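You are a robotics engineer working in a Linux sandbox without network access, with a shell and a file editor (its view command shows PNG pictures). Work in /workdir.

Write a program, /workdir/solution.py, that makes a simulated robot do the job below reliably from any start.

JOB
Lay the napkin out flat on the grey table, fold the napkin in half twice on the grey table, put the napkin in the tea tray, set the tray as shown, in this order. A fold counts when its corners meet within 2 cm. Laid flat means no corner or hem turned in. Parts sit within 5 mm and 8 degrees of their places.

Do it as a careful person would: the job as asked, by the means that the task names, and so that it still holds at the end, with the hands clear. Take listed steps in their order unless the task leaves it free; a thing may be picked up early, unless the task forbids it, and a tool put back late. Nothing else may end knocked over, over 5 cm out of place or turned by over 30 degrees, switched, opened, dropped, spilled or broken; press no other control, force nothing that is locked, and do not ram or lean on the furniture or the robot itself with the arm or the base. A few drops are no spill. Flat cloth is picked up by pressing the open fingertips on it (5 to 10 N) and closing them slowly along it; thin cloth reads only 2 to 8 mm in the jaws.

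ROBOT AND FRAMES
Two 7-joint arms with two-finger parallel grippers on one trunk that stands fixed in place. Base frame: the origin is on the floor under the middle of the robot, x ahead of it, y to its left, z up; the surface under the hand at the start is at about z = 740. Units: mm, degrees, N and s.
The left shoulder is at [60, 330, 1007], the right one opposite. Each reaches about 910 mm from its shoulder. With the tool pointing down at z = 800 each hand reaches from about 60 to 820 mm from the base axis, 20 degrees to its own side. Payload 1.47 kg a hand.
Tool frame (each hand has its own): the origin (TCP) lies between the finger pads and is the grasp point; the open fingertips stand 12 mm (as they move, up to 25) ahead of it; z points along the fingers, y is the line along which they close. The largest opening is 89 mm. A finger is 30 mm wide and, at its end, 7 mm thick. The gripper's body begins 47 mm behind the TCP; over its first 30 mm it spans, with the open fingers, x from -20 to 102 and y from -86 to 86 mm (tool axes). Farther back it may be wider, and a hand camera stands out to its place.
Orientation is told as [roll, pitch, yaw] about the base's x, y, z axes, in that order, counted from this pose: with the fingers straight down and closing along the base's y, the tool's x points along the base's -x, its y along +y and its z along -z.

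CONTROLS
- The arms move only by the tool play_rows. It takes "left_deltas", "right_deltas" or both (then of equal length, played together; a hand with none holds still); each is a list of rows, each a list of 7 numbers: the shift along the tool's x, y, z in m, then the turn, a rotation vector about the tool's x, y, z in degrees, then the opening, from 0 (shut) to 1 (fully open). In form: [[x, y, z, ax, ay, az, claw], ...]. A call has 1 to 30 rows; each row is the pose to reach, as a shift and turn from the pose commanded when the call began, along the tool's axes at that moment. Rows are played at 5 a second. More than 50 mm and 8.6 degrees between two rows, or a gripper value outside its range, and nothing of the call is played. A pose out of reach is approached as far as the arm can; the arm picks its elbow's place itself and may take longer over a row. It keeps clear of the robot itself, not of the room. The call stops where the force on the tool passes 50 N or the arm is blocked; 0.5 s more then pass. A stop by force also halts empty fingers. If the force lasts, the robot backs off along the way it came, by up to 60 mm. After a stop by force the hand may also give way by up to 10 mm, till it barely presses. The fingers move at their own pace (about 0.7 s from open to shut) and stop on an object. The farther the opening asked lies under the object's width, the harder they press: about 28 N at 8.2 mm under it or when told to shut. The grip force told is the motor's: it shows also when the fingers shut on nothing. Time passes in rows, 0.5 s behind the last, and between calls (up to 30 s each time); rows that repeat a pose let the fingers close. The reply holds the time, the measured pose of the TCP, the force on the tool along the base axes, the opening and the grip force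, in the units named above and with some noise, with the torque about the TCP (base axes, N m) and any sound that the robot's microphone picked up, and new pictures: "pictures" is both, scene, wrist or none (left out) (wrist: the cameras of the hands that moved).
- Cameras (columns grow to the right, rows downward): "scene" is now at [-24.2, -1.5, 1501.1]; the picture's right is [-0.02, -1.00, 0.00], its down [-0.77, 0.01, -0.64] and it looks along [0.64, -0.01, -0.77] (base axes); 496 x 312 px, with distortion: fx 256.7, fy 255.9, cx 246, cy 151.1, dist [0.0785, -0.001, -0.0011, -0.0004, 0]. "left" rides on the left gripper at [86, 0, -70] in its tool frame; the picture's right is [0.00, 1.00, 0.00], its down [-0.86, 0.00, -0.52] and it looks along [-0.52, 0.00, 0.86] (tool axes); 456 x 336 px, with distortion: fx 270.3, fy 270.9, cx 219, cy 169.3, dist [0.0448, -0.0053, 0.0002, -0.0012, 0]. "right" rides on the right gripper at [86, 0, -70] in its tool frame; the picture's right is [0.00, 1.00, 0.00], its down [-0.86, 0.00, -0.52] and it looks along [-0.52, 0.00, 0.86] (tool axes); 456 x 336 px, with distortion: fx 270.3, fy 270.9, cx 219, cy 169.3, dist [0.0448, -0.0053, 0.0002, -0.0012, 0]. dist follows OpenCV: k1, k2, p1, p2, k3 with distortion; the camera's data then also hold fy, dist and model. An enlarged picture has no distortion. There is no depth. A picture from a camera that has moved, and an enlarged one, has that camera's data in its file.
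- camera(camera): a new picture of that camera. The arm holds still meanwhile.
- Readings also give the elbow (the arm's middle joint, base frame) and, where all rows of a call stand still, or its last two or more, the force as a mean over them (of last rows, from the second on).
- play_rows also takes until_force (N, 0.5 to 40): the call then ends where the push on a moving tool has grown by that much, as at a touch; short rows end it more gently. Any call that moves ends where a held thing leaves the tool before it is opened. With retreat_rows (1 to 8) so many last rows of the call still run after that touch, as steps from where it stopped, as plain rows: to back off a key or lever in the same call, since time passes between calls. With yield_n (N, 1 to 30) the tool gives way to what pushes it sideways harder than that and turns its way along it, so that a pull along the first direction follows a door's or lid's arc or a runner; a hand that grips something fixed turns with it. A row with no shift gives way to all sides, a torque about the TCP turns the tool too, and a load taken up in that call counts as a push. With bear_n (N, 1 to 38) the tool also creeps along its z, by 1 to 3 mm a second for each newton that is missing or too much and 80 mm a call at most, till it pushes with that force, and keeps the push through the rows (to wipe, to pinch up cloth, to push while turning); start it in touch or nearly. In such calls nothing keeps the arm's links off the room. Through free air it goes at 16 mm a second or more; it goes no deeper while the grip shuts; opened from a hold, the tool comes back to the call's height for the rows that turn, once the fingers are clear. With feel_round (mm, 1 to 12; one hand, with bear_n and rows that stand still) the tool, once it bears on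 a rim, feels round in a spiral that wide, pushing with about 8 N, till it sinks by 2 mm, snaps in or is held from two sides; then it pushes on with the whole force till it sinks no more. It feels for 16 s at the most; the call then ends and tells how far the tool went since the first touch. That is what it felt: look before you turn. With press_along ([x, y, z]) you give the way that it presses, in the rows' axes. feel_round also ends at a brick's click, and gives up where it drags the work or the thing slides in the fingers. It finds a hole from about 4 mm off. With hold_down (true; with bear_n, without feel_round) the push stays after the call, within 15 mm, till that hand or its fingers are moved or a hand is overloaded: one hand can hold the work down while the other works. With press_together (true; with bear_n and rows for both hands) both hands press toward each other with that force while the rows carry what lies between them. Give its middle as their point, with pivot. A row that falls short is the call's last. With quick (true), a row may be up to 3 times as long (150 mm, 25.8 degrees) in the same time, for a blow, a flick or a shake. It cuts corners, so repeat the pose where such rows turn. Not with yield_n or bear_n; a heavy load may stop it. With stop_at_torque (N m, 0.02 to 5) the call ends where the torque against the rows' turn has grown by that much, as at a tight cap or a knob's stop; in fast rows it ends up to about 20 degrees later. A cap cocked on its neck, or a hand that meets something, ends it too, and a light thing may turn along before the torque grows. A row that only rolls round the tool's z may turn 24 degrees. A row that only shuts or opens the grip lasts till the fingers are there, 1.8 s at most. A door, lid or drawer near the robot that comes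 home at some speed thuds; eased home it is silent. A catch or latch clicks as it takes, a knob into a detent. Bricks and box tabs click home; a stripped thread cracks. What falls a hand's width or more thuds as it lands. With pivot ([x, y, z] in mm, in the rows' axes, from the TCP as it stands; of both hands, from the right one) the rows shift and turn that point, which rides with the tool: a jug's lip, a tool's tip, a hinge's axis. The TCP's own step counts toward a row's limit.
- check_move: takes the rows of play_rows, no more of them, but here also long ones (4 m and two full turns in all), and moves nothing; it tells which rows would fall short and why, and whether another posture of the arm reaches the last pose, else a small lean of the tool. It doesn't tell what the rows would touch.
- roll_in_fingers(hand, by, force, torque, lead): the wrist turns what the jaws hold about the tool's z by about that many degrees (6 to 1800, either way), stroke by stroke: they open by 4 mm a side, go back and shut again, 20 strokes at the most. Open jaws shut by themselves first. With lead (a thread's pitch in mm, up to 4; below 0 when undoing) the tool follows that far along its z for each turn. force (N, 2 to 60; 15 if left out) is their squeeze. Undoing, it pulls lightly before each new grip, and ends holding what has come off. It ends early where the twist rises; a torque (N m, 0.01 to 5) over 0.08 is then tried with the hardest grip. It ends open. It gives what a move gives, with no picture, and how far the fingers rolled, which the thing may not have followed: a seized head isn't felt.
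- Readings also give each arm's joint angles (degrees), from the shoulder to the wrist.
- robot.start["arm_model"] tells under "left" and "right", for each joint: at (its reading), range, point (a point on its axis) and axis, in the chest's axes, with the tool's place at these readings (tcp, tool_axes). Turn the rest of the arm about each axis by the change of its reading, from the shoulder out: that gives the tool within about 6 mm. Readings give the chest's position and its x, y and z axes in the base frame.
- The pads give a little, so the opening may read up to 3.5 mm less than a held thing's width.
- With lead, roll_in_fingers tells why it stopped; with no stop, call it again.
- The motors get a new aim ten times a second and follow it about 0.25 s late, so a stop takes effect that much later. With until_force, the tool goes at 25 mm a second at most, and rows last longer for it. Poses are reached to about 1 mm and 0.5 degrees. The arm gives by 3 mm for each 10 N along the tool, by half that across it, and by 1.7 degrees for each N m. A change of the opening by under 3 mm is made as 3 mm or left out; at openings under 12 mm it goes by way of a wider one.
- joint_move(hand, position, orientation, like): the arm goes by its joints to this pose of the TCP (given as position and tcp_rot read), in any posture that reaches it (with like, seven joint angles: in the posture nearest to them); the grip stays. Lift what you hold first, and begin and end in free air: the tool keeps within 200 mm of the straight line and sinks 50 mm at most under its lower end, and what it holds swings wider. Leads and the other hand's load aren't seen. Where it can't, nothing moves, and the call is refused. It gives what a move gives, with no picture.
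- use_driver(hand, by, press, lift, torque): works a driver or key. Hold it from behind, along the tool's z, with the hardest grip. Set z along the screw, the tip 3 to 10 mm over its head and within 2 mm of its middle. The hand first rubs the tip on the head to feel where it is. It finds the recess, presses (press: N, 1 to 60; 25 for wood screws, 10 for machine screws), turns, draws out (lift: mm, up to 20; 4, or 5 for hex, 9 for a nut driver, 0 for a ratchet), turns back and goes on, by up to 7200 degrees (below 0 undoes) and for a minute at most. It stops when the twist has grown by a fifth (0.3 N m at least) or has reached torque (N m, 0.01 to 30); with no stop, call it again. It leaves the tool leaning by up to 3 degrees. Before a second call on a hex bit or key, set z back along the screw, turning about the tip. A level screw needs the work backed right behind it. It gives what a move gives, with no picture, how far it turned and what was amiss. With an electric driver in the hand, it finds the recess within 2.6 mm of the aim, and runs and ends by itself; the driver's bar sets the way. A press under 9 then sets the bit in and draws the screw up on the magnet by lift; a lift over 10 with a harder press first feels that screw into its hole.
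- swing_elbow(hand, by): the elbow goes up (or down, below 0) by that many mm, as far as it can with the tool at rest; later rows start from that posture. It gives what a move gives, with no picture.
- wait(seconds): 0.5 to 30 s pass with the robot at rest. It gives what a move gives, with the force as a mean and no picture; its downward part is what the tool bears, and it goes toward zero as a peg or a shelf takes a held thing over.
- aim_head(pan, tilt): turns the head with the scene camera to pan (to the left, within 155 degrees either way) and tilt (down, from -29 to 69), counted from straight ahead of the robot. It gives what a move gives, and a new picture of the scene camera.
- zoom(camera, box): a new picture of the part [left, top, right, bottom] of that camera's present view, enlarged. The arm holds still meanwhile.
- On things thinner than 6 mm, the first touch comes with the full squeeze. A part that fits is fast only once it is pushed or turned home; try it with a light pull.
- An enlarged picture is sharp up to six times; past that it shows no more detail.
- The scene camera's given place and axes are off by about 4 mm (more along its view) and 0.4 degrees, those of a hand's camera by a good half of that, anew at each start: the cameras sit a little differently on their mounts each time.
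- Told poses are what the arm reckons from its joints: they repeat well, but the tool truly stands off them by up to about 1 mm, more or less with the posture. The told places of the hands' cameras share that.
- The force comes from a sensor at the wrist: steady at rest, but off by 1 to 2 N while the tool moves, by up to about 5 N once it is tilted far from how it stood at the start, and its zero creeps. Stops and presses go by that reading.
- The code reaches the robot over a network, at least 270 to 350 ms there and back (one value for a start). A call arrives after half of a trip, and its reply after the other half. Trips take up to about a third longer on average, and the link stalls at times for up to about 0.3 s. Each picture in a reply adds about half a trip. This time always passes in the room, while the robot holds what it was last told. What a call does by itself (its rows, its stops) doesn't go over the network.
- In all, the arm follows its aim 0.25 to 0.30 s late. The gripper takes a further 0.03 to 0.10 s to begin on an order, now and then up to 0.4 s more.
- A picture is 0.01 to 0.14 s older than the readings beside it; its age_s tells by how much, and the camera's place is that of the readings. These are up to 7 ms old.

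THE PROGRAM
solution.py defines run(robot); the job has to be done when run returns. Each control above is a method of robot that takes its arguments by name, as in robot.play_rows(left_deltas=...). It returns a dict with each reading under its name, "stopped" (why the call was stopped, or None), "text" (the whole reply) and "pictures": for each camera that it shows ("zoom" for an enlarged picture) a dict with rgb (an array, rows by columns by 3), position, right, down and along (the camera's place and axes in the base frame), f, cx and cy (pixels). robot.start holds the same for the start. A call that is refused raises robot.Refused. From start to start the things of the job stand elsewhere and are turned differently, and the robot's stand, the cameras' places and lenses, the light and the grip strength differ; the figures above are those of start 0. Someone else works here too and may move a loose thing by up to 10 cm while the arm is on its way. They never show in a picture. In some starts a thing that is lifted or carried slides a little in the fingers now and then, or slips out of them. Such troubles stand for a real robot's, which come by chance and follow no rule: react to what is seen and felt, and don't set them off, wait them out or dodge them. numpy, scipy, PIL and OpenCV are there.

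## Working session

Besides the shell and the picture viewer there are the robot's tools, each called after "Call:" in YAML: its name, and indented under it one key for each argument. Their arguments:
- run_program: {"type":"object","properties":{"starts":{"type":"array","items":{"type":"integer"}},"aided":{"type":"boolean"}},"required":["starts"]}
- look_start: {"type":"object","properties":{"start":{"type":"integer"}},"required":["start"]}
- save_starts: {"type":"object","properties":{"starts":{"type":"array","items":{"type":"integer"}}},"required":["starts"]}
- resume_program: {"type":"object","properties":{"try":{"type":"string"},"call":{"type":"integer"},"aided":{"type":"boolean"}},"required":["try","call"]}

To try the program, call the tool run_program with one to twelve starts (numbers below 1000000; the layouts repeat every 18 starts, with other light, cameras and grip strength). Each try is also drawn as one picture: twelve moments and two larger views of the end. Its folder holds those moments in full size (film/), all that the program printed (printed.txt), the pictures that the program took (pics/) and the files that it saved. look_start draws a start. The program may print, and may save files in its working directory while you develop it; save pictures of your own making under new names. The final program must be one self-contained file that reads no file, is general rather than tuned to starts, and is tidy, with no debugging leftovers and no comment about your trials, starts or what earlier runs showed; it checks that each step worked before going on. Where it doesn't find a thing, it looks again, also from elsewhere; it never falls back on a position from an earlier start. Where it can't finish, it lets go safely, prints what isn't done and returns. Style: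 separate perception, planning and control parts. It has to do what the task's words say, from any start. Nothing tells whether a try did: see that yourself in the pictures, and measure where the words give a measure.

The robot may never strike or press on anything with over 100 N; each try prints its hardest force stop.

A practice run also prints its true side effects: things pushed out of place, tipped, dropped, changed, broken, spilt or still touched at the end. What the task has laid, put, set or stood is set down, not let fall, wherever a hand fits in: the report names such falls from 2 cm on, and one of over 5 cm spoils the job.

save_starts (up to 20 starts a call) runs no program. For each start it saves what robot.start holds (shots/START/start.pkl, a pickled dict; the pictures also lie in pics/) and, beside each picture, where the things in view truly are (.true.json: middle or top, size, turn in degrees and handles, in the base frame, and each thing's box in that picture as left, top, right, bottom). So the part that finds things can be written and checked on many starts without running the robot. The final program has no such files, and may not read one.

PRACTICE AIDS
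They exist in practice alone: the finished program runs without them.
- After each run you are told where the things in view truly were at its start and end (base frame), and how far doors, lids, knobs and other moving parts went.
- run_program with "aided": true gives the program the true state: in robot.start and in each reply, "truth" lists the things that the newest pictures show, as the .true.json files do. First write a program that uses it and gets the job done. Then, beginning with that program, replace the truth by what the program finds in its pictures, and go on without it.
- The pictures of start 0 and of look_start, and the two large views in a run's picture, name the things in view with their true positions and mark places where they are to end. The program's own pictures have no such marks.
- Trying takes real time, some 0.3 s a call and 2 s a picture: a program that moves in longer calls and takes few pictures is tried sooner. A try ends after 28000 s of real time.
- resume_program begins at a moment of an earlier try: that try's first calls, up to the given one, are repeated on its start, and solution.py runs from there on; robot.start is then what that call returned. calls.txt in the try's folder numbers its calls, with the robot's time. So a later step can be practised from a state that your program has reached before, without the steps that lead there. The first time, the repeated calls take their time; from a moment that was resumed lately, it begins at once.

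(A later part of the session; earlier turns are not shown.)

```bash
cd /workdir && ls && wc -l src/*.py dev/*.py && cat src/00_head.py src/10_geometry.py src/20_pictures.py
```

```text
__pycache__
dev
pics
runs
shots
solution.py
src
start0
tmp
   26 src/00_head.py
  129 src/10_geometry.py
  130 src/20_pictures.py
  119 src/22_napkin.py
   46 src/30_planning.py
  112 src/40_control.py
  135 src/50_napkin_steps.py
  205 dev/base.py
   60 dev/e030.py
    9 dev/e1.py
   12 dev/heaps.py
   52 dev/hooks.py
   13 dev/ik.py
   10 dev/lib.py
   16 dev/looks.py
   15 dev/mont.py
 1089 total
"""Lay a napkin flat, fold it twice, put it in the tea tray and set the tray.

Parts: geometry, perception, planning, control, and the steps of the job.
Lengths are in mm, angles in degrees, places in the robot's base frame.
"""
from collections import namedtuple

import cv2
import numpy as np
from scipy import ndimage, optimize
from scipy.spatial.transform import Rotation

HANDS = ("left", "right")
SHOULDER = {"left": np.array([60.0, 330.0, 1007.0]), "right": np.array([60.0, -330.0, 1007.0])}
HAND_CAMERA = np.array([86.0, 0.0, -70.0])  # in the tool's frame
CAMERA_SLANT = 31.0                         # between the hand camera's view and the fingers
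FULL_OPEN = 88.8
TABLE = 740.0                               # height of the table's top
NAPKIN = 294.0                              # side of the napkin
HEM_STRIPE = 6.0                            # width of the white stripe along one hem


class Failed(Exception):
    """A step of the job could not be done."""


# ----------------------------------------------------------------------------
# Geometry
#
# A pose is an array [x, y, z, heading, lean_x, lean_y, opening]. The heading is the
# side on which the hand's camera sits, the lean is the way the fingers point away
# from straight down. Poses of this form can be blended linearly.
# ----------------------------------------------------------------------------

def unit(degrees):
    return np.array([np.cos(np.radians(degrees)), np.sin(np.radians(degrees))])


def azimuth(v):
    return float(np.degrees(np.arctan2(v[1], v[0])))


def wrap(degrees, around=0.0):
    return (degrees - around + 180.0) % 360.0 - 180.0 + around


def distance(a, b):
    return float(np.linalg.norm(np.asarray(a, float) - b))


def leaning(lean):
    return Rotation.from_rotvec([lean[1], -lean[0], 0.0], degrees=True)


def tool_axes(heading, lean):
    """The tool's x, y and z as the columns of a matrix."""
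    turn = leaning(lean) * Rotation.from_euler("z", heading, degrees=True)
    return turn.as_matrix() @ np.diag([1.0, -1.0, -1.0])


def axes_of(pose):
    return tool_axes(pose[3], pose[4:6])


def heading_and_lean(axes):
    along = axes[:, 2]
    lean = np.degrees(np.arctan2(np.hypot(*along[:2]), -along[2])) * unit(azimuth(along))
    return azimuth(leaning(lean).inv().apply(axes[:, 0])), lean


def finger_length(opening):
    """How far the fingertips stand ahead of the TCP: the fingers swing on links."""
    return np.sqrt(62.0 ** 2 - ((opening - 13.0) / 2) ** 2) - 36.8


def tcp_at(point, heading, lean=(0, 0), opening=0.0):
    return np.array([*point, heading, *lean, opening], float)


def pinch_at(point, heading, lean=(0, 0), opening=0.0):
    """The pose in which the fingertips, once shut, meet at the point."""
    return tcp_at(point - tool_axes(heading, lean)[:, 2] * finger_length(0.0), heading, lean, opening)


def tips_at(point, heading, lean=(0, 0), opening=0.0):
    """The pose with the fingertips on either side of the point, their lowest edge at its height."""
    axes = tool_axes(heading, lean)
    tcp = point - axes[:, 2] * finger_length(opening)
    tcp[2] += 13.0 * abs(axes[2, 0]) + (opening / 2 + 5.0) * abs(axes[2, 1])
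    return tcp_at(tcp, heading, lean, opening)


def lower_finger_at(point, heading, lean, opening):
    """The pose of a leaning tool with the inner edge of its lower fingertip at the point."""
    axes = tool_axes(heading, lean)
    upward = axes[:, 1] * np.sign(axes[2, 1])
    return tcp_at(point + upward * opening / 2 - axes[:, 2] * finger_length(opening), heading, lean, opening)


def camera_at(point, heading):
    """The pose in which the hand's camera is at the point and looks straight down."""
    lean = CAMERA_SLANT * unit(heading)
    return tcp_at(point - tool_axes(heading, lean) @ HAND_CAMERA, heading, lean, FULL_OPEN)


def over_table(xy, height):
    return np.array([xy[0], xy[1], TABLE + height])


def shifted(pose, by):
    return pose + np.r_[by, 0, 0, 0, 0]


def opened(pose, opening):
    return np.r_[pose[:6], opening]


def lean_to_reach(hand, point, spare=15.0):
    """The least lean, away from the shoulder, with which the fingertips reach the point."""
    out = point[:2] - SHOULDER[hand][:2]
    for degrees in range(61):
        cos, sin = unit(degrees)
        wrist = (np.hypot(*out) - 76 * cos - 272 * sin, point[2] + 272 * cos - 76 * sin - SHOULDER[hand][2])
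        if np.hypot(*wrist) < 648.0 - spare:
            break
    return degrees * unit(azimuth(out))


def lean_back(hand, point, most):
    """The lean that points the fingers back towards the robot by as much as the reach allows, up to most."""
    for degrees in np.arange(-most, 1.0, 2.5):
        wrist = point - tool_axes(0, (degrees, 0))[:, 2] * 272 - SHOULDER[hand]
        if np.linalg.norm(wrist) < 648.0 + 76 * np.cos(np.radians(degrees)) - 20:
            return np.array([degrees, 0.0])
    return lean_to_reach(hand, point)


def hand_balls(pose):
    """Centres and radii of balls that wrap the fingers, the gripper, its camera and the wrist."""
    half = pose[6] / 2
    balls = [(92, 0, -78, 26), (62, 0, -110, 16), (-55, 0, -150, 25), (0, 0, -170, 48), (0, 0, -220, 52),
             (0, 0, -265, 55)]
    for side in (-1, 1):
        balls += [(0, side * (half + 4), 8, 18), (0, side * (half + 22), -40, 26), (0, side * 28, -80, 42),
                  (0, side * 28, -125, 42)]
    balls = np.array(balls, float)
    return pose[:3] + balls[:, :3] @ axes_of(pose).T, balls[:, 3]


def gap_between(pose, other):
    (centres, radii), (other_centres, other_radii) = hand_balls(pose), hand_balls(other)
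    spans = np.linalg.norm(centres[:, None] - other_centres[None], axis=2)
    return float((spans - radii[:, None] - other_radii[None]).min())


# ----------------------------------------------------------------------------
# Perception: pictures and the table
# ----------------------------------------------------------------------------

def project(picture, points):
    """Pixel places of points given in the base frame."""
    rays = np.asarray(points, float) - picture["position"]
    depth = np.maximum(rays @ picture["along"], 1e-3)
    x, y = rays @ picture["right"] / depth, rays @ picture["down"] / depth
    k1, k2, p1, p2, k3 = picture.get("dist", (0,) * 5)
    r2 = np.minimum(x * x + y * y, 4.0)
    gain = 1 + r2 * (k1 + r2 * (k2 + r2 * k3))
    x, y = (x * gain + 2 * p1 * x * y + p2 * (r2 + 2 * x * x), y * gain + p1 * (r2 + 2 * y * y) + 2 * p2 * x * y)
    return np.stack([picture["cx"] + picture["f"] * x, picture["cy"] + picture.get("fy", picture["f"]) * y], -1)


def sample(image, pixels):
    """The image's values at any array of pixel places."""
    coordinates = [pixels[..., 1], pixels[..., 0]]
    if image.ndim == 2:
        return ndimage.map_coordinates(image, coordinates, output=float, order=1, mode="nearest")
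    return np.stack([sample(image[..., k], pixels) for k in range(image.shape[2])], -1)


def tones(rgb):
    """Logarithms of brightness, red over green and green over blue: shade shifts only the first."""
    red, green, blue = np.moveaxis(np.log(np.asarray(rgb, np.float32) + 4), -1, 0)
    return np.stack([green, red - green, green - blue], -1)


def disc(radius):
    return cv2.getStructuringElement(cv2.MORPH_ELLIPSE, (2 * int(radius) + 1,) * 2)


def grown(mask, by):
    """The mask grown, or shrunk for a negative number, by so many pixels."""
    return (cv2.dilate if by > 0 else cv2.erode)(mask.astype(np.uint8), disc(abs(by))) > 0


def blobs(mask, least_area=1):
    """The mask's connected pieces, the largest first."""
    count, labels, stats, _ = cv2.connectedComponentsWithStats(mask.astype(np.uint8))
    areas = stats[:, cv2.CC_STAT_AREA]
    return [labels == k for k in sorted(range(1, count), key=lambda k: -areas[k]) if areas[k] >= least_area]


def fit_line(along, across, tolerance):
    """Offset and slope of the line through most of the points, and the share of them on it."""
    slopes = np.linspace(-0.12, 0.12, 49)
    misses = [np.median(abs(across - s * along - np.median(across - s * along))) for s in slopes]
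    slope = slopes[int(np.argmin(misses))]
    offset = np.median(across - slope * along)
    for _ in range(3):
        near = abs(across - offset - slope * along) < tolerance
        if near.sum() > 5:
            slope, offset = np.polyfit(along[near], across[near], 1)
    return offset, slope, near.mean()


class TopView:
    """A picture redrawn as if from straight above: columns run along x, rows along y."""

    def __init__(self, picture, centre, half, scale=1.0, height=TABLE, fingers=False):
        self.picture, self.scale, self.height = picture, scale, height
        self.origin = np.asarray(centre[:2], float) - half
        steps = np.arange(0, 2 * half, scale)
        self.x, self.y = np.meshgrid(self.origin[0] + steps, self.origin[1] + steps)
        pixels = project(picture, np.stack([self.x, self.y, np.full_like(self.x, height)], -1)).astype(np.float32)
        column, row = pixels[..., 0], pixels[..., 1]
        rows, columns = picture["rgb"].shape[:2]
        self.seen = (column > 1) & (column < columns - 2) & (row > 1) & (row < rows - 2)
        self.rgb = cv2.remap(picture["rgb"], column, row, cv2.INTER_CUBIC, borderMode=cv2.BORDER_REPLICATE)
        self.tones = tones(cv2.GaussianBlur(self.rgb.astype(np.float32), (0, 0), 0.8))
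        if fingers:
            beside = (row > 0.6 * rows) & (abs(column - picture["cx"]) > 0.16 * columns)
            dark = self.tones[..., 0] < np.median(self.tones[..., 0][self.seen]) - 0.6
            self.seen &= ~grown(beside & dark, 5 / scale)

    def place(self, pixels):
        return self.origin + np.asarray(pixels, float) * self.scale

    def pixel(self, places):
        return (np.asarray(places, float) - self.origin) / self.scale

    def at(self, image, places):
        return sample(image, self.pixel(places))

    def places(self, mask):
        return np.stack([self.x[mask], self.y[mask]], 1)


class Edge(namedtuple("Edge", "offset slope")):
    """An edge of the table: x as a function of y for the near one, y of x for the left one."""

    def __call__(self, along):
        return self.offset + self.slope * along


def find_edge(view, inside, cloth, side):
    """The first long straight step in colour, going from a point on the table to its near or left side."""
    arrange = (lambda a: a[:, ::-1]) if side == "near" else (lambda a: np.swapaxes(a, 0, 1))
    outward, along = (view.x, view.y) if side == "near" else (view.y, view.x)
    start = inside[0 if side == "near" else 1]
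    outward, along = arrange(outward)[0], arrange(along)[:, 0]
    colours = ndimage.gaussian_filter(arrange(view.tones) * [1.0, 2.0, 2.0], (2, 0, 0))
    step = np.linalg.norm(ndimage.gaussian_filter1d(colours, 1.5, axis=1, order=1), axis=2) / view.scale
    usable = arrange(grown(view.seen, -4) & ~grown(cloth, 14 / view.scale))
    strong = ndimage.maximum_filter1d(step > 0.035, 5, axis=1) & usable
    first = int(np.argmin(abs(outward - start)))
    rows = np.arange(len(along))
    best = []
    for slope in np.linspace(-0.1, 0.1, 21):
        columns = np.arange(len(outward))[None] + np.round(slope * (rows - rows.mean())).astype(int)[:, None]
        columns = np.clip(columns, 0, len(outward) - 1)
        hits = strong[rows[:, None], columns].sum(0) * view.scale
        room = usable[rows[:, None], columns].sum(0) * view.scale
        best += [(k, hits[k], columns[:, k]) for k in np.flatnonzero((hits > 120) & (hits > 0.55 * room)) if k > first]
    if not best:
        return None
    nearest = min(k for k, _, _ in best)
    line = max((c for c in best if c[0] < nearest + 16 / view.scale), key=lambda c: c[1])[2]
    points = []
    for row in np.flatnonzero(strong[rows, line]):
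        window = np.arange(max(line[row] - 5, 0), min(line[row] + 6, len(outward)))
        weights = np.maximum(step[row, window] - 0.6 * step[row, window].max(), 0)
        points.append((along[row], np.average(outward[window], weights=weights + 1e-9)))
    offset, slope, _ = fit_line(*np.transpose(points), 1.5)
    return Edge(offset, slope)
```

```bash
cd /workdir && cat src/22_napkin.py src/30_planning.py
```

```text
# ----------------------------------------------------------------------------
# Perception: the napkin
# ----------------------------------------------------------------------------

def yellowness(colours):
    """High for the napkin's yellow, near zero for grey, white and wood in any light."""
    return colours[..., 2] - np.maximum(colours[..., 1], 0.12 - colours[..., 1])


class Cloth:
    """The napkin as it lies in a top view."""

    def __init__(self, view, mask, yellow):
        self.view, self.mask, self.yellow = view, mask, yellow
        self.area = mask.sum() * view.scale ** 2
        self.centre = view.places(mask).mean(0)
        self.whole = not (grown(mask, 3) & ~view.seen).any()
        contour = max(cv2.findContours(mask.astype(np.uint8), cv2.RETR_EXTERNAL, cv2.CHAIN_APPROX_NONE)[0], key=len)
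        points = view.place(contour[:, 0])
        if cv2.contourArea(contour, oriented=True) < 0:
            points = points[::-1]
        run = np.r_[0, np.cumsum(np.linalg.norm(np.diff(points, axis=0), axis=1))]
        # The outline runs anticlockwise in steps of 2 mm.
        self.outline = np.stack([np.interp(np.arange(0, run[-1], 2.0), run, points[:, k]) for k in (0, 1)], 1)

    def across_stripes(self, places, blur=8.0):
        """The direction across the stripes at each place."""
        inner = grown(self.mask, -4 / self.view.scale)
        slope_y, slope_x = np.gradient(cv2.GaussianBlur(self.yellow, (0, 0), 1.0 / self.view.scale))
        doubled = [cv2.GaussianBlur(part * inner, (0, 0), blur / self.view.scale)
                   for part in (slope_x ** 2 - slope_y ** 2, 2 * slope_x * slope_y)]
        angle = np.arctan2(self.view.at(doubled[1], places), self.view.at(doubled[0], places)) / 2
        return np.stack([np.cos(angle), np.sin(angle)], -1)

    def tangents(self, reach=5):
        chords = np.roll(self.outline, -reach, 0) - np.roll(self.outline, reach, 0)
        return chords / np.maximum(np.linalg.norm(chords, axis=1, keepdims=True), 1e-6)


def find_cloth(view):
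    """The napkin in a top view, or None."""
    yellow = yellowness(view.tones)
    seeds = grown(grown((yellow > 0.22) & view.seen, -2 / view.scale), 8 / view.scale)
    pieces = blobs(seeds, 3000 / view.scale ** 2)
    if not pieces:
        return None
    around = grown(pieces[0], 30 / view.scale) & ~grown(pieces[0], 6 / view.scale) & view.seen
    ground, cloth = np.median(yellow[around]), np.percentile(yellow[pieces[0]], 65)
    yellow = ((yellow - ground) / (cloth - ground)).astype(np.float32)
    mask = (yellow > 0.45) & grown(pieces[0], 12 / view.scale) & view.seen
    mask = grown(grown(mask, -1 / view.scale), 1 / view.scale)
    mask = grown(grown(mask, 7 / view.scale), -7 / view.scale)
    return Cloth(view, ndimage.binary_fill_holes(blobs(mask)[0]), yellow)


def longest_hem(cloth):
    """The longest stretch of the outline on which the stripes end, and its inward normals."""
    tangents = cloth.tangents()
    inward = tangents[:, ::-1] * [-1, 1]
    across = cloth.across_stripes(cloth.outline + 12 * inward)
    deep = cloth.view.at(cloth.mask.astype(float), cloth.outline + 40 * inward) > 0.5
    score = np.where((abs((across * tangents).sum(1)) > 0.7) & deep, 1.0, -1.5)
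    best, total, first = (0.0, 0, 1), 0.0, 0
    for k, value in enumerate(np.tile(score, 2)):
        total, first = (total + value, first) if total > 0 else (value, k)
        if total > best[0] and k - first < len(score):
            best = (total, first, k + 1)
    stretch = np.arange(best[1], best[2]) % len(score)
    return cloth.outline[stretch], inward[stretch]


class Sheet:
    """The rectangle that fits the napkin's outline. Side k faces angle + 90 k; side 0 is the far one."""

    def __init__(self, cloth):
        outline, tangents = cloth.outline, cloth.tangents(8)
        angles = np.arctan2(tangents[:, 1], tangents[:, 0])
        angle = np.angle(np.exp(4j * angles).sum()) / 4
        for _ in range(3):
            angle = np.angle(np.exp(4j * angles[np.cos(4 * (angles - angle)) > 0.85]).sum() + 1e-6) / 4
        self.angle = float(np.degrees(angle))
        self.normals = np.array([unit(self.angle + 90 * k) for k in range(4)])
        self.sides = np.zeros(4)
        for k, normal in enumerate(self.normals):
            out = outline @ normal
            on_side = (out > out.max() - 25) & (abs(tangents @ normal) < 0.25)
            self.sides[k] = np.median(out[on_side]) if on_side.any() else out.max()
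        corner_gaps = np.linalg.norm(outline[None] - self.corners[:, None], axis=2).min(1)
        self.worst_gap = max(corner_gaps.max(), abs((outline @ self.normals.T - self.sides).max(1)).max())
        self.add_white_hem(cloth)

    def add_white_hem(self, cloth):
        """The yellow outline leaves out a white hem: it lies along the stripes, on the paler side."""
        across = cloth.across_stripes(self.centre[None], 40.0)[0]
        first = int(abs(across @ self.normals[1]) > 0.7)
        paleness = cloth.view.tones[..., 0] + cloth.view.tones[..., 2]
        scores = []
        for k in (first, first + 2):
            hem = np.linspace(self.corners[k - 1], self.corners[k], 30)[3:-3]
            on, beyond = (cloth.view.at(paleness, hem + out * self.normals[k]) for out in (4, 11))
            scores.append(np.median(on - beyond))
        self.white_side = first + 2 * int(scores[1] > scores[0])
        self.sides[self.white_side] += HEM_STRIPE

    @property
    def corners(self):
        """Corner k lies between the sides k and k + 1."""
        feet = self.sides[:, None] * self.normals
        return feet + np.roll(feet, -1, 0)

    @property
    def centre(self):
        return self.corners.mean(0)

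    @property
    def size(self):
        return self.sides[:2] + self.sides[2:]


# ----------------------------------------------------------------------------
# Planning: the napkin
# ----------------------------------------------------------------------------

Grip = namedtuple("Grip", "place heading")
Room = namedtuple("Room", "near far right left")  # the free part of the table


def hem_middle(cloth):
    """A place just inside the middle of the longest free hem, heading into the cloth."""
    hem, inward = longest_hem(cloth)
    middle = len(hem) // 2
    heading = azimuth(inward[max(middle - 10, 0):middle + 10].mean(0))
    return Grip(hem[middle] + 22 * unit(heading), wrap(heading, 90))


def within(room, place, margin):
    return np.clip(place, [room.near + margin, room.right + margin], [room.far - margin, room.left - margin])


def corner_towards(cloth, room, direction, inset=38.0):
    """A place to press on, just inside the cloth's farthest point in that direction."""
    tip = cloth.outline[np.argmax(cloth.outline @ unit(direction))]
    place = tip - inset * unit(azimuth(tip - cloth.centre))
    return np.array([max(place[0], room.near + 22), min(place[1], room.left - 22)])


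def room_corner(room, direction):
    """How far a corner of the cloth may be drawn in that direction."""
    ahead, leftward = unit(direction) > 0
    return np.array([room.far - 50 if ahead else room.near + 70, room.left - 40 if leftward else room.right + 35])


def is_flat(sheet, room):
    inside = all(np.allclose(within(room._replace(far=np.inf, right=-np.inf), corner, 0), corner)
                 for corner in sheet.corners)
    return inside and sheet.worst_gap < 11 and sheet.size.min() > NAPKIN - 11


def middle_line(sheet, inset):
    """For each hand its end of the line that halves the sheet from left to right."""
    half = sheet.size[1] / 2 - inset
    return {hand: Grip(sheet.centre + side * half * sheet.normals[1], sheet.angle + 90)
            for hand, side in zip(HANDS, (1, -1))}
```

```bash
cd /workdir && cat src/40_control.py src/50_napkin_steps.py
```

```text
# ----------------------------------------------------------------------------
# Control
# ----------------------------------------------------------------------------

class Arms:
    """Moves the hands along poses and keeps the robot's latest readings."""

    def __init__(self, robot):
        self.robot = robot
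        self.readings = dict(robot.start)
        self.opening = {hand: 0.0 if self.readings[hand + "_grip_force"] > 10 else self.width(hand) for hand in HANDS}

    def note(self, reply):
        self.readings.update(reply)
        return reply

    def width(self, hand):
        return self.readings[hand + "_gripper_width"]

    def force(self, hand):
        return np.array(self.readings[hand + "_ft_force"])

    def measured(self, hand):
        """Where the hand stands, its opening being the one last asked for."""
        axes = Rotation.from_euler("xyz", self.readings[hand + "_tcp_rot"], degrees=True).as_matrix()
        heading, lean = heading_and_lean(axes @ np.diag([-1.0, 1.0, -1.0]))
        position = np.array(self.readings[hand + "_position"], float)
        return tcp_at(position, wrap(heading, azimuth(position - SHOULDER[hand])), lean, self.opening[hand])

    def pose(self, hand):
        """Where the hand was told to stand: it gives way to the force on it."""
        pose, force = self.measured(hand), self.force(hand)
        if np.linalg.norm(force) < 2.5:
            return pose
        axes = axes_of(pose)
        return shifted(pose, -axes @ (axes.T @ force * [0.15, 0.15, 0.3]))

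    def move(self, ways, step=45.0, turn=8.0, **options):
        """Takes each named hand through its list of poses, the hands in step with each other."""
        now = {hand: self.pose(hand) for hand in ways}
        rows = {hand: [] for hand in ways}
        for goals in zip(*ways.values()):
            goals = {hand: np.array(goal, float) for hand, goal in zip(ways, goals)}
            count = 1
            for hand, goal in goals.items():
                goal[3] = wrap(goal[3], azimuth(goal[:3] - SHOULDER[hand]))
                change = goal - now[hand]
                count = max(count, np.linalg.norm(change[:3]) / step, np.linalg.norm(change[3:6]) / turn)
            for hand, goal in goals.items():
                rows[hand] += list(np.linspace(now[hand], goal, int(np.ceil(count)) + 1)[1:])
            now = goals
        return self.play(rows, **options)

    def go(self, hand, *poses, **options):
        return self.move({hand: poses}, **options)

    def play(self, rows, **options):
        count = len(next(iter(rows.values())))
        base = {hand: self.pose(hand) for hand in HANDS}
        if min(gap_between(*(rows[h][k] if h in rows else base[h] for h in HANDS)) for k in range(count)) < 0:
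            raise Failed("the hands would meet")
        for first in range(0, count, 30):
            deltas = {}
            for hand in rows:
                part = rows[hand][first:first + 30]
                deltas[hand + "_deltas"] = [self.row(base[hand], pose) for pose in part]
                base[hand], self.opening[hand] = part[-1], part[-1][6]
            reply = self.note(self.robot.play_rows(**deltas, **options))
            if reply["stopped"]:
                if "until_force" not in options:
                    raise Failed("a move was stopped: " + reply["stopped"])
                break
        return reply

    @staticmethod
    def row(base, pose):
        back = axes_of(base).T
        turn = Rotation.from_matrix(back @ axes_of(pose)).as_rotvec(degrees=True)
        return np.r_[back @ (pose[:3] - base[:3]) / 1000, turn, np.clip(pose[6] / FULL_OPEN, 0, 1)].tolist()

    def swing(self, hand, pose):
        """Goes through free air to the pose, ending in the arm's plain elbow-up posture."""
        out = azimuth(pose[:3] - SHOULDER[hand])
        side = 1 if hand == "left" else -1
        angles = Rotation.from_matrix(axes_of(pose) @ np.diag([-1.0, 1.0, -1.0])).as_euler("xyz", degrees=True)
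        self.note(self.robot.joint_move(hand=hand, position=pose[:3].tolist(), orientation=angles.tolist(),
                                        like=[-side * out, 0, 0, 100, 0, 70, side * wrap(pose[3] - out)]))
        if abs(self.opening[hand] - pose[6]) > 1:
            self.go(hand, pose, pose, pose)

    def rise(self, hands, by, opening=None):
        poses = {hand: shifted(self.pose(hand), [0, 0, by]) for hand in hands}
        self.move({hand: [pose if opening is None else opened(pose, opening)] for hand, pose in poses.items()})

    def touch(self, hand, towards):
        """Creeps along the given shift until the tool meets something. Tells where, or None."""
        reply = self.go(hand, shifted(self.pose(hand), towards), step=2.0, until_force=3.0)
        return self.measured(hand) if reply["stopped"] else None

    def picture(self, camera):
        return self.note(self.robot.camera(camera=camera))["pictures"][camera]

    def close_up(self, camera, picture, points):
        """An enlarged picture of the part of the camera's present view that holds the points."""
        pixels = project(picture, points)
        size = np.array(picture["rgb"].shape[1::-1], float)
        half = size * min(0.5, max((np.ptp(pixels, axis=0) / 2 / size).max(), 1 / 12))
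        middle = np.clip((pixels.min(0) + pixels.max(0)) / 2, half, size - half)
        box = np.r_[middle - half, middle + half].round().astype(int).tolist()
        return self.note(self.robot.zoom(camera=camera, box=box))["pictures"]["zoom"]


# ----------------------------------------------------------------------------
# Steps: the napkin
# ----------------------------------------------------------------------------

PARKED = {"left": tcp_at([400, 420, 1030], 0, opening=FULL_OPEN),
          "right": tcp_at([400, -420, 1030], 0, opening=FULL_OPEN)}
VIEW_HEIGHT = 440.0
PINCH_OPENING = 50.0
PINCH_INSET = 14.0
OVERHANG = 21.0


class NapkinWork:
    """Spreads, folds and stows the napkin."""

    def __init__(self, arms):
        self.arms = arms
        self.room = None               # the free part of the table
        self.cloth = self.sheet = None  # the napkin as last seen

    def look(self, centre):
        """Looks down on the napkin with the left hand's camera."""
        if distance(self.arms.pose("right")[:3], PARKED["right"][:3]) > 20:
            self.arms.go("right", PARKED["right"])
        for _ in range(3):
            self.arms.swing("left", camera_at(over_table(centre - [55, 0], VIEW_HEIGHT), 0))
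            picture = self.arms.picture("left")
            self.cloth = find_cloth(TopView(picture, picture["position"], 380, fingers=True))
            if self.cloth is None or self.cloth.whole or distance(self.cloth.centre, centre) < 15:
                break
            centre = self.cloth.centre
        if self.cloth is None:
            raise Failed("the napkin is not to be seen")
        self.sheet = Sheet(self.cloth)

    def slide(self, starts, goals, opening):
        """Presses the fingertips on the cloth and draws it over the table."""
        def tips(hand, grip, height):
            lean = lean_to_reach(hand, over_table(grip.place, 0))
            return tips_at(over_table(grip.place, height), grip.heading, lean, opening)

        self.arms.move({h: [tips(h, starts[h], 110), tips(h, starts[h], 8)] for h in starts})
        self.arms.move({h: [tips(h, starts[h], 3)] * 4 + [tips(h, goals[h], 3)] * 2 for h in starts},
                       step=18, turn=5, bear_n=4)
        self.arms.rise(starts, 90)

    def drag(self, start, goal, opening):
        self.slide({"left": start}, {"left": goal}, opening)
        turn = Rotation.from_euler("z", goal.heading - start.heading, degrees=True).as_matrix()[:2, :2]
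        self.look(goal.place + turn @ (self.cloth.centre - start.place))

    def drag_corner(self, direction):
        """Draws a corner as far as there is room: what is turned under behind it rolls out."""
        self.drag(Grip(corner_towards(self.cloth, self.room, direction), 90),
                  Grip(room_corner(self.room, direction), 90), 20)

    def stretch(self, direction):
        """Holds a corner down with the right hand and draws the opposite one away, to pull pleats out."""
        held, drawn = (corner_towards(self.cloth, self.room, d) for d in (direction, direction + 180))
        slack = np.clip(NAPKIN * np.sqrt(2) - 76 - distance(held, drawn), 0, 120)
        goal = within(self.room._replace(far=np.inf), drawn + (slack + 12) * unit(azimuth(drawn - held)), 15)
        self.slide({"left": Grip(drawn, 90), "right": Grip(held, 90)},
                   {"left": Grip(goal, 90), "right": Grip(held, 90)}, 20)
        self.look(self.cloth.centre)

    def flatten(self):
        """Opens the heap by one of its hems, then drags and stretches it until it lies as a whole square."""
        if not is_flat(self.sheet, self.room):
            self.drag(hem_middle(self.cloth), Grip(np.array([self.room.near + 200, self.room.right + 25]), 90), 80)
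        moves = [(self.drag_corner, 45), (self.drag_corner, -135), (self.stretch, -135),
                 (self.drag_corner, 135), (self.drag_corner, -45), (self.stretch, -45)]
        for move, direction in moves * 3:
            if is_flat(self.sheet, self.room):
                return
            move(direction)
        raise Failed("the napkin does not come flat")

    def pinch(self, grips):
        """Pinches the cloth up with both hands at once. Tells whether both hold it."""
        def tips(hand, height, opening=PINCH_OPENING):
            return opened(tips_at(over_table(grips[hand].place, height), grips[hand].heading, opening=PINCH_OPENING), opening)

        self.arms.move({h: [tips(h, 130), tips(h, 8)] for h in grips})
        closing = [PINCH_OPENING] * 5 + list(np.linspace(PINCH_OPENING, 0, 11))
        self.arms.move({h: [tips(h, 3, opening) for opening in closing] for h in grips}, bear_n=7)
        self.arms.rise(grips, 40)
        return all(self.arms.width(h) > 0.7 for h in grips)

    def fold_once(self):
        """Lifts the flat napkin by its middle line and lays it down doubled, the fold towards the robot."""
        near, lane = self.room.near, self.room.right + NAPKIN / 2
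        while distance(middle_line(self.sheet, 0)["right"].place, SHOULDER["right"][:2]) > 695:
            start = self.sheet.centre - (self.sheet.size[1] / 2 - 30) * self.sheet.normals[1]
            self.drag(Grip(start, 90 + self.sheet.angle), Grip(np.array([near + 165, self.room.right + 30]), 90), 80)
        grips = middle_line(self.sheet, PINCH_INSET)
        if not self.pinch(grips):
            raise Failed("the napkin's middle could not be pinched")
        half = distance(grips["left"].place, grips["right"].place) / 2
        centre, angle = self.sheet.centre, self.sheet.angle
        path = [(*centre, 165, angle, 0), (near + 250, lane, 165, 0, 10), (near + 220, lane, 135, 0, 10),
                (near + 150, lane, 70, 0, 12), (near + 100, lane, 30, 0, 15), (near + 70, lane, 10, 0, 18)]
        ways = {hand: [pinch_at(over_table([x, y] + side * half * unit(turn + 90), height), turn + 90, (lean, 0))
                       for x, y, height, turn, lean in path] for hand, side in zip(HANDS, (1, -1))}
        self.arms.move(ways, step=20, turn=4)
        release = ((0, 0, 12), (4, 0, 24), (10, 1, 28), (20, 8, 28), (28, 35, 28), (10, 110, 40))
        self.arms.move({h: [opened(shifted(ways[h][-1], [-back, 0, up]), opening) for back, up, opening in release]
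                        for h in HANDS}, step=20)
        self.look(np.array([near + 130, lane]))

    def fold_again(self):
        """Slides the strip's left end over the table's edge, takes it by its faces and lays it on the other end."""
        edge, x = self.room.left, self.room.near + 95
        for _ in range(3):
            sheet = self.sheet
            start = sheet.centre + (sheet.size[1] / 2 - 50) * sheet.normals[1]
            self.drag(Grip(start, 90 + sheet.angle), Grip(np.array([x, edge + OVERHANG - 50]), 90), 80)
            if abs(self.sheet.corners[:2, 1].mean() - edge - OVERHANG) < 4 and abs(self.sheet.angle) < 2.5:
                break
        sheet = self.sheet
        left_end, right_end = sheet.corners[:2].mean(0), sheet.corners[2:].mean(0)
        start = np.array([left_end[0] + 8, edge + 3])
        end = right_end + [8, 0] + (left_end[1] - start[1]) * sheet.normals[1]

        def pose(place, height, lean, opening):
            return pinch_at(over_table(place, height), sheet.angle, lean * sheet.normals[1], opening)

        self.arms.go("left", pose(start + [0, 30], 130, -50, 64), pose(start + [0, 36], 5, -65, 64))
        self.arms.go("left", *[pose(start, 1, -65, opening) for opening in (64, 64, 40, 20, 8, 0, 0, 0)], step=12)
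        path = ((.02, 20, -55), (.15, 50, -30), (.35, 75, 0), (.6, 75, 20), (.85, 45, 40), (1, 20, 50))
        self.arms.go("left", *[pose(start + share * (end - start), height, lean, 0) for share, height, lean in path], step=20)
        self.arms.go("left", pose(end, 20, 50, 20), pose(end, 20, 50, 20), pose(end - [0, 30], 40, 50, 20),
                     pose(end - [0, 40], 120, 30, 40), step=15)
        self.look(right_end + [0, 73])
```

```bash
cd /workdir && cat dev/hooks.py dev/e1.py dev/mk.sh dev/lib.py dev/looks.py dev/logs.sh dev/r.sh; cat tmp/t.py
```

```text
# ---- development hooks ----
import pickle,time
np.set_printoptions(precision=1,suppress=True,linewidth=200)
LOG=open('log.txt','a')
def log(*a): print(*a,file=LOG,flush=True)
_note=Arms.note
def note(s,r):
    s.n=getattr(s,'n',0)+1
    if r.get('stopped') and 'as much as was asked' not in r['stopped']: log('STOPPED',s.n,r['stopped'])
    for l in r['text'].split('\n'):
        if 'reach' in l or 'sound' in l or 'heard' in l: log('NOTE',s.n,l[:170])
    return _note(s,r)
Arms.note=note
def truth(a,name): return [t for t in a.readings.get('truth',[]) if t['name']==name]
def tc(a):
    t=truth(a,'napkin'); return np.array(t[0]['own_corners']) if t else np.zeros((4,3))
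def rel(a,tag):
    t=truth(a,'napkin')
    log(tag,'n',getattr(a,'n',0),'t',a.readings['time'],*([(tc(a)-[0,0,740]).astype(int).tolist(),t[0]['lies_open'],t[0]['top_z']] if t else []),'w',a.width('left'),a.width('right'))
def show(a,h,tag=''):
    st=a.readings; log(tag,h,'n',getattr(a,'n',0),a.measured(h),'F',st[h+'_ft_force'],'w',a.width(h),'j',np.round(st[h+'_joint angles']).astype(int).tolist())
_look=NapkinWork.look
def look(s,*a,**k):
    _look(s,*a,**k); rel(s.arms,'look'); S=s.sheet; c=s.cloth
    log('sheet',S.centre,S.size,round(S.angle,1),round(S.worst_gap,1),c.whole,S.white_side)
    pickle.dump(dict(pic=c.view.picture,truth=s.arms.readings.get('truth')),open(f'look_{s.arms.n:03d}.pkl','wb'))
NapkinWork.look=look
def after(cls,name):
    f=getattr(cls,name)
    def g(s,*a,**k):
        r=f(s,*a,**k); rel(s.arms,name+(' '+str(r) if isinstance(r,(bool,np.bool_)) else '')); return r
    setattr(cls,name,g)
def true_lane(a):
    ys=[t['centre'][1]+(175 if t['name'] in('cup board',) else 168 if t['name']=='tea tray' else 30) for t in a.readings['truth'] if 'centre' in t and t['name'] not in('napkin','tea tray leaflet')]
    return max(max(ys)+28+147,70)
def guarded(f):
    def run(robot):
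        import traceback
        try: f(robot)
        except Exception: log(traceback.format_exc()[-600:]); print('EXC')
    return run
def start_no():
    import os
    return int(os.getcwd().split('start')[-1])
def gaps(a,tag=''):
    C=tc(a); D=np.linalg.norm(C[:,None]-C[None],axis=2)
    if D.max()<100: log('GAPS'+tag,round(D.max(),1),(C-C[C[:,2].argmin()]).astype(int).tolist()); return
    D[np.eye(4)>0]=999; o=np.argsort(-C[:,1]); lo=[i for i in (0,3)]
    log('GAPS'+tag,D.min(1)[[o[0],o[-1]]],[(C[i]-C[D[i].argmin()]).astype(int).tolist() for i in lo])
def true_room(a):
    T=truth(a,'grey table')[0]['top']; near=T[0]-339.5
    return Room(near,min(near+385,850),true_lane(a)-147,T[1]+600)
for m in ('pinch',): after(NapkinWork,m)
@guarded
def run(robot):
    global PINCH_INSET,PINCH_OPENING
    a=Arms(robot); w=NapkinWork(a); w.room=true_room(a); c=np.array(truth(a,'napkin')[0]['centre'][:2])
    a.swing('right',PARKED['right']); w.look(c)
    w.flatten(); log('FLAT')
    w.fold_once(); gaps(a,'1')
    w.fold_again(); gaps(a,'2')
#!/bin/bash
cd /workdir; cat src/*.py dev/hooks.py dev/e1.py > solution.py; python3 -m py_compile solution.py; date
import glob,pickle,sys,os
exec(''.join(open(f).read() for f in sorted(glob.glob('/workdir/src/*.py'))))
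np.set_printoptions(precision=1,suppress=True,linewidth=200)
def up(im): return np.ascontiguousarray(np.swapaxes(im,0,1)[::-1,::-1])
def dot(view,im,p,col=(0,0,255),r=3,th=1): cv2.circle(im,tuple(np.round(view.pixel(p[:2])).astype(int).tolist()),r,col,th)
def grid(ims,cols,labels=None,out='/workdir/tmp/a.png'):
    ims=[i.copy() for i in ims]
    for i,l in zip(ims,labels or []): cv2.putText(i,l,(3,13),0,0.45,(0,0,0),3); cv2.putText(i,l,(3,13),0,0.45,(0,255,255),1)
    while len(ims)%cols: ims.append(ims[0]*0)
    cv2.imwrite(out,np.vstack([np.hstack(ims[i:i+cols]) for i in range(0,len(ims),cols)]))
exec(open('/workdir/dev/lib.py').read())
# looks.py RUN index(es) cols size
run=sys.argv[1]; idx=eval(sys.argv[2]); cols=int(sys.argv[3]); sc=float(sys.argv[4]) if len(sys.argv)>4 else 1.5
ims=[];L=[]
for d in sorted([d for r in run.split(',') for d in glob.glob(f'/workdir/runs/{r}*')],key=lambda d:int(d.split('start')[-1])):
    fs=sorted(glob.glob(d+'/look_*.pkl'))
    for i in (range(len(fs)) if idx is None else idx):
        if not -len(fs)<=i<len(fs): continue
        D=pickle.load(open(fs[i],'rb')); p=D['pic']; v=TopView(p,np.array(p["position"])+[30,0,0],230,sc); im=v.rgb[:,:,::-1].copy()
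        im=up(im)
        for t in D['truth'] or []:
            if t['name']=='napkin':
                for k,q in enumerate(t['own_corners']):
                    u=(len(im)-1-v.pixel(q[:2])[::-1]).round().astype(int).tolist(); cv2.circle(im,u,3,(0,0,255),1); cv2.putText(im,f'{k}:{int(q[2]-740)}',(u[0]+5,u[1]),0,0.35,(255,0,0),1)
        ims.append(im); L.append(d.split('start')[-1]+' '+fs[i][-7:-4])
grid(ims,cols,L)
#!/bin/bash
# logs.sh RUN pattern [width]
cd /workdir; for d in $(ls -d runs/$1* | sort -t t -k3 -n); do echo "== ${d##*start}"; grep -E "$2" $d/log.txt | cut -c1-${3:-150} | sed 's/, /,/g'; done
#!/bin/bash
cd /workdir; d=runs/$(ls runs | tail -1); cat $d/log.txt | cut -c1-${3:-150} | sed 's/, /,/g'; python3 dev/mont.py tmp/a.png ${1:-4} ${2:-0.6} $(ls $d/pics/*zoom*.png)
exec(open('/workdir/dev/lib.py').read())
import re,ast
for d in sorted(glob.glob('/workdir/runs/'+sys.argv[1]+'*'),key=lambda d:int(d.split('start')[-1])):
    L=open(d+'/log.txt').read().split('\n'); k=[i for i,l in enumerate(L) if l.startswith('pinch')]
    if not k: continue
    k=k[0]; n=int([l for l in L[:k] if l.startswith('look')][-1].split()[2])
    D=pickle.load(open(d+f'/look_{n:03d}.pkl','rb')); p=D['pic']; v=TopView(p,p['position'],380,fingers=True); S=Sheet(find_cloth(v))
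    C=np.array([t for t in D['truth'] if t['name']=='napkin'][0]['own_corners']); g=middle_line(S,14)
    aim=[(g[h].place-C[i,:2].mean(0))@S.normals[0] for h,i in (('left',[0,1]),('right',[2,3]))]
    lat=[(g[h].place-C[i,:2].mean(0))@S.normals[1] for h,i in (('left',[0,1]),('right',[2,3]))]
    P=np.array(ast.literal_eval(re.search(r'\[\[.*\]\]',L[k]).group())); mv=(P[:,:2]-C[:,:2])@S.normals[0]
    print(d.split('start')[-1],'ang',round(S.angle),'aim',np.round(aim),'lat',np.round(lat),'len',np.round([distance(C[0],C[1]),distance(C[2],C[3])]),'z',C[:,2]-740,'mv',np.round(mv),L[k].split(' w ')[1],[l for l in L if l.startswith('GAPS1')][0][17:].replace(' ',''))
```

```bash
cd /workdir && ls shots shots/0 shots/0/pics start0/pics && python3 -c "
import json
d=json.load(open('shots/8/pics/000_scene.true.json'))
for t in (d if isinstance(d,list) else d.get('things',d)): print(t)
" | cut -c1-420; python3 - <<'E'
import cv2,numpy as np
ims=[cv2.imread(f'/workdir/shots/{k}/pics/000_scene.png') for k in (0,7,8,17)]
ims=[cv2.resize(i,None,fx=1.4,fy=1.4,interpolation=cv2.INTER_CUBIC) for i in ims]
cv2.imwrite('/workdir/tmp/a.png',np.vstack([np.hstack(ims[:2]),np.hstack(ims[2:])]))
E
```

```text
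shots:
0
1
10
11
12
13
14
15
16
17
2
3
4
5
6
7
8
9

shots/0:
pics
start.pkl

shots/0/pics:
000_left.json
000_left.png
000_left.true.json
000_right.json
000_right.png
000_right.true.json
000_scene.json
000_scene.png
000_scene.true.json

start0/pics:
000_left.json
000_left.png
000_right.json
000_right.png
000_scene.json
000_scene.png
{'name': 'napkin', 'centre': [606.0, 389.0, 758.0], 'corners': [[542.0, 347.0, 761.0], [634.0, 275.0, 742.0], [737.0, 370.0, 747.0], [590.0, 491.0, 747.0]], 'top_z': 797.0, 'own_corners': [[557.0, 414.0, 741.0], [623.0, 482.0, 755.0], [736.0, 383.0, 741.0], [553.0, 331.0, 741.0]], 'lies_open': 0.33, 'box': [154, 145, 199, 173]}
{'name': 'grey table', 'top': [800.0, -85.0, 740.0], 'size': [1190.0, 670.0], 'yaw': 90.0}
{'name': 'tea tray', 'top': [740.0, -330.0, 745.0], 'size': [208.0, 218.0], 'yaw': -95.0}
{'name': 'tea tray', 'centre': [744.0, -280.0, 749.0], 'size': [320.0, 230.0, 18.0], 'yaw': -95.0, 'tilt': 0, 'foot_top_z': [740.0, 758.0], 'box': [270, 130, 331, 164]}
{'name': 'red saucer', 'centre': [606.0, -27.0, 747.0], 'size': [58.0, 58.0, 14.0], 'yaw': 66.0, 'tilt': 0, 'foot_top_z': [740.0, 753.0], 'box': [248, 159, 259, 168]}
{'name': 'green tea beaker', 'centre': [542.0, -281.0, 774.0], 'size': [49.0, 48.0, 50.0], 'yaw': -89.0, 'tilt': 0, 'foot_top_z': [749.0, 799.0], 'box': [301, 165, 312, 177]}
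{'name': 'red saucer', 'centre': [542.0, -209.0, 756.0], 'size': [58.0, 58.0, 14.0], 'yaw': -89.0, 'tilt': 0, 'foot_top_z': [749.0, 762.0], 'box': [285, 168, 297, 179]}
{'name': 'green tea beaker', 'centre': [543.0, -349.0, 774.0], 'size': [49.0, 48.0, 50.0], 'yaw': -89.0, 'tilt': 0, 'foot_top_z': [749.0, 799.0], 'box': [314, 165, 327, 177]}
{'name': 'copper tea caddy', 'centre': [557.0, -503.0, 762.0], 'size': [44.0, 44.0, 60.0], 'yaw': -177.0, 'tilt': 90, 'foot_top_z': [731.0, 793.0], 'box': [343, 167, 360, 177]}
{'name': 'cup board', 'centre': [542.0, -273.0, 744.0], 'size': [350.0, 80.0, 9.0], 'yaw': -89.0, 'tilt': 0, 'foot_top_z': [740.0, 749.0], 'box': [267, 168, 342, 183]}
```

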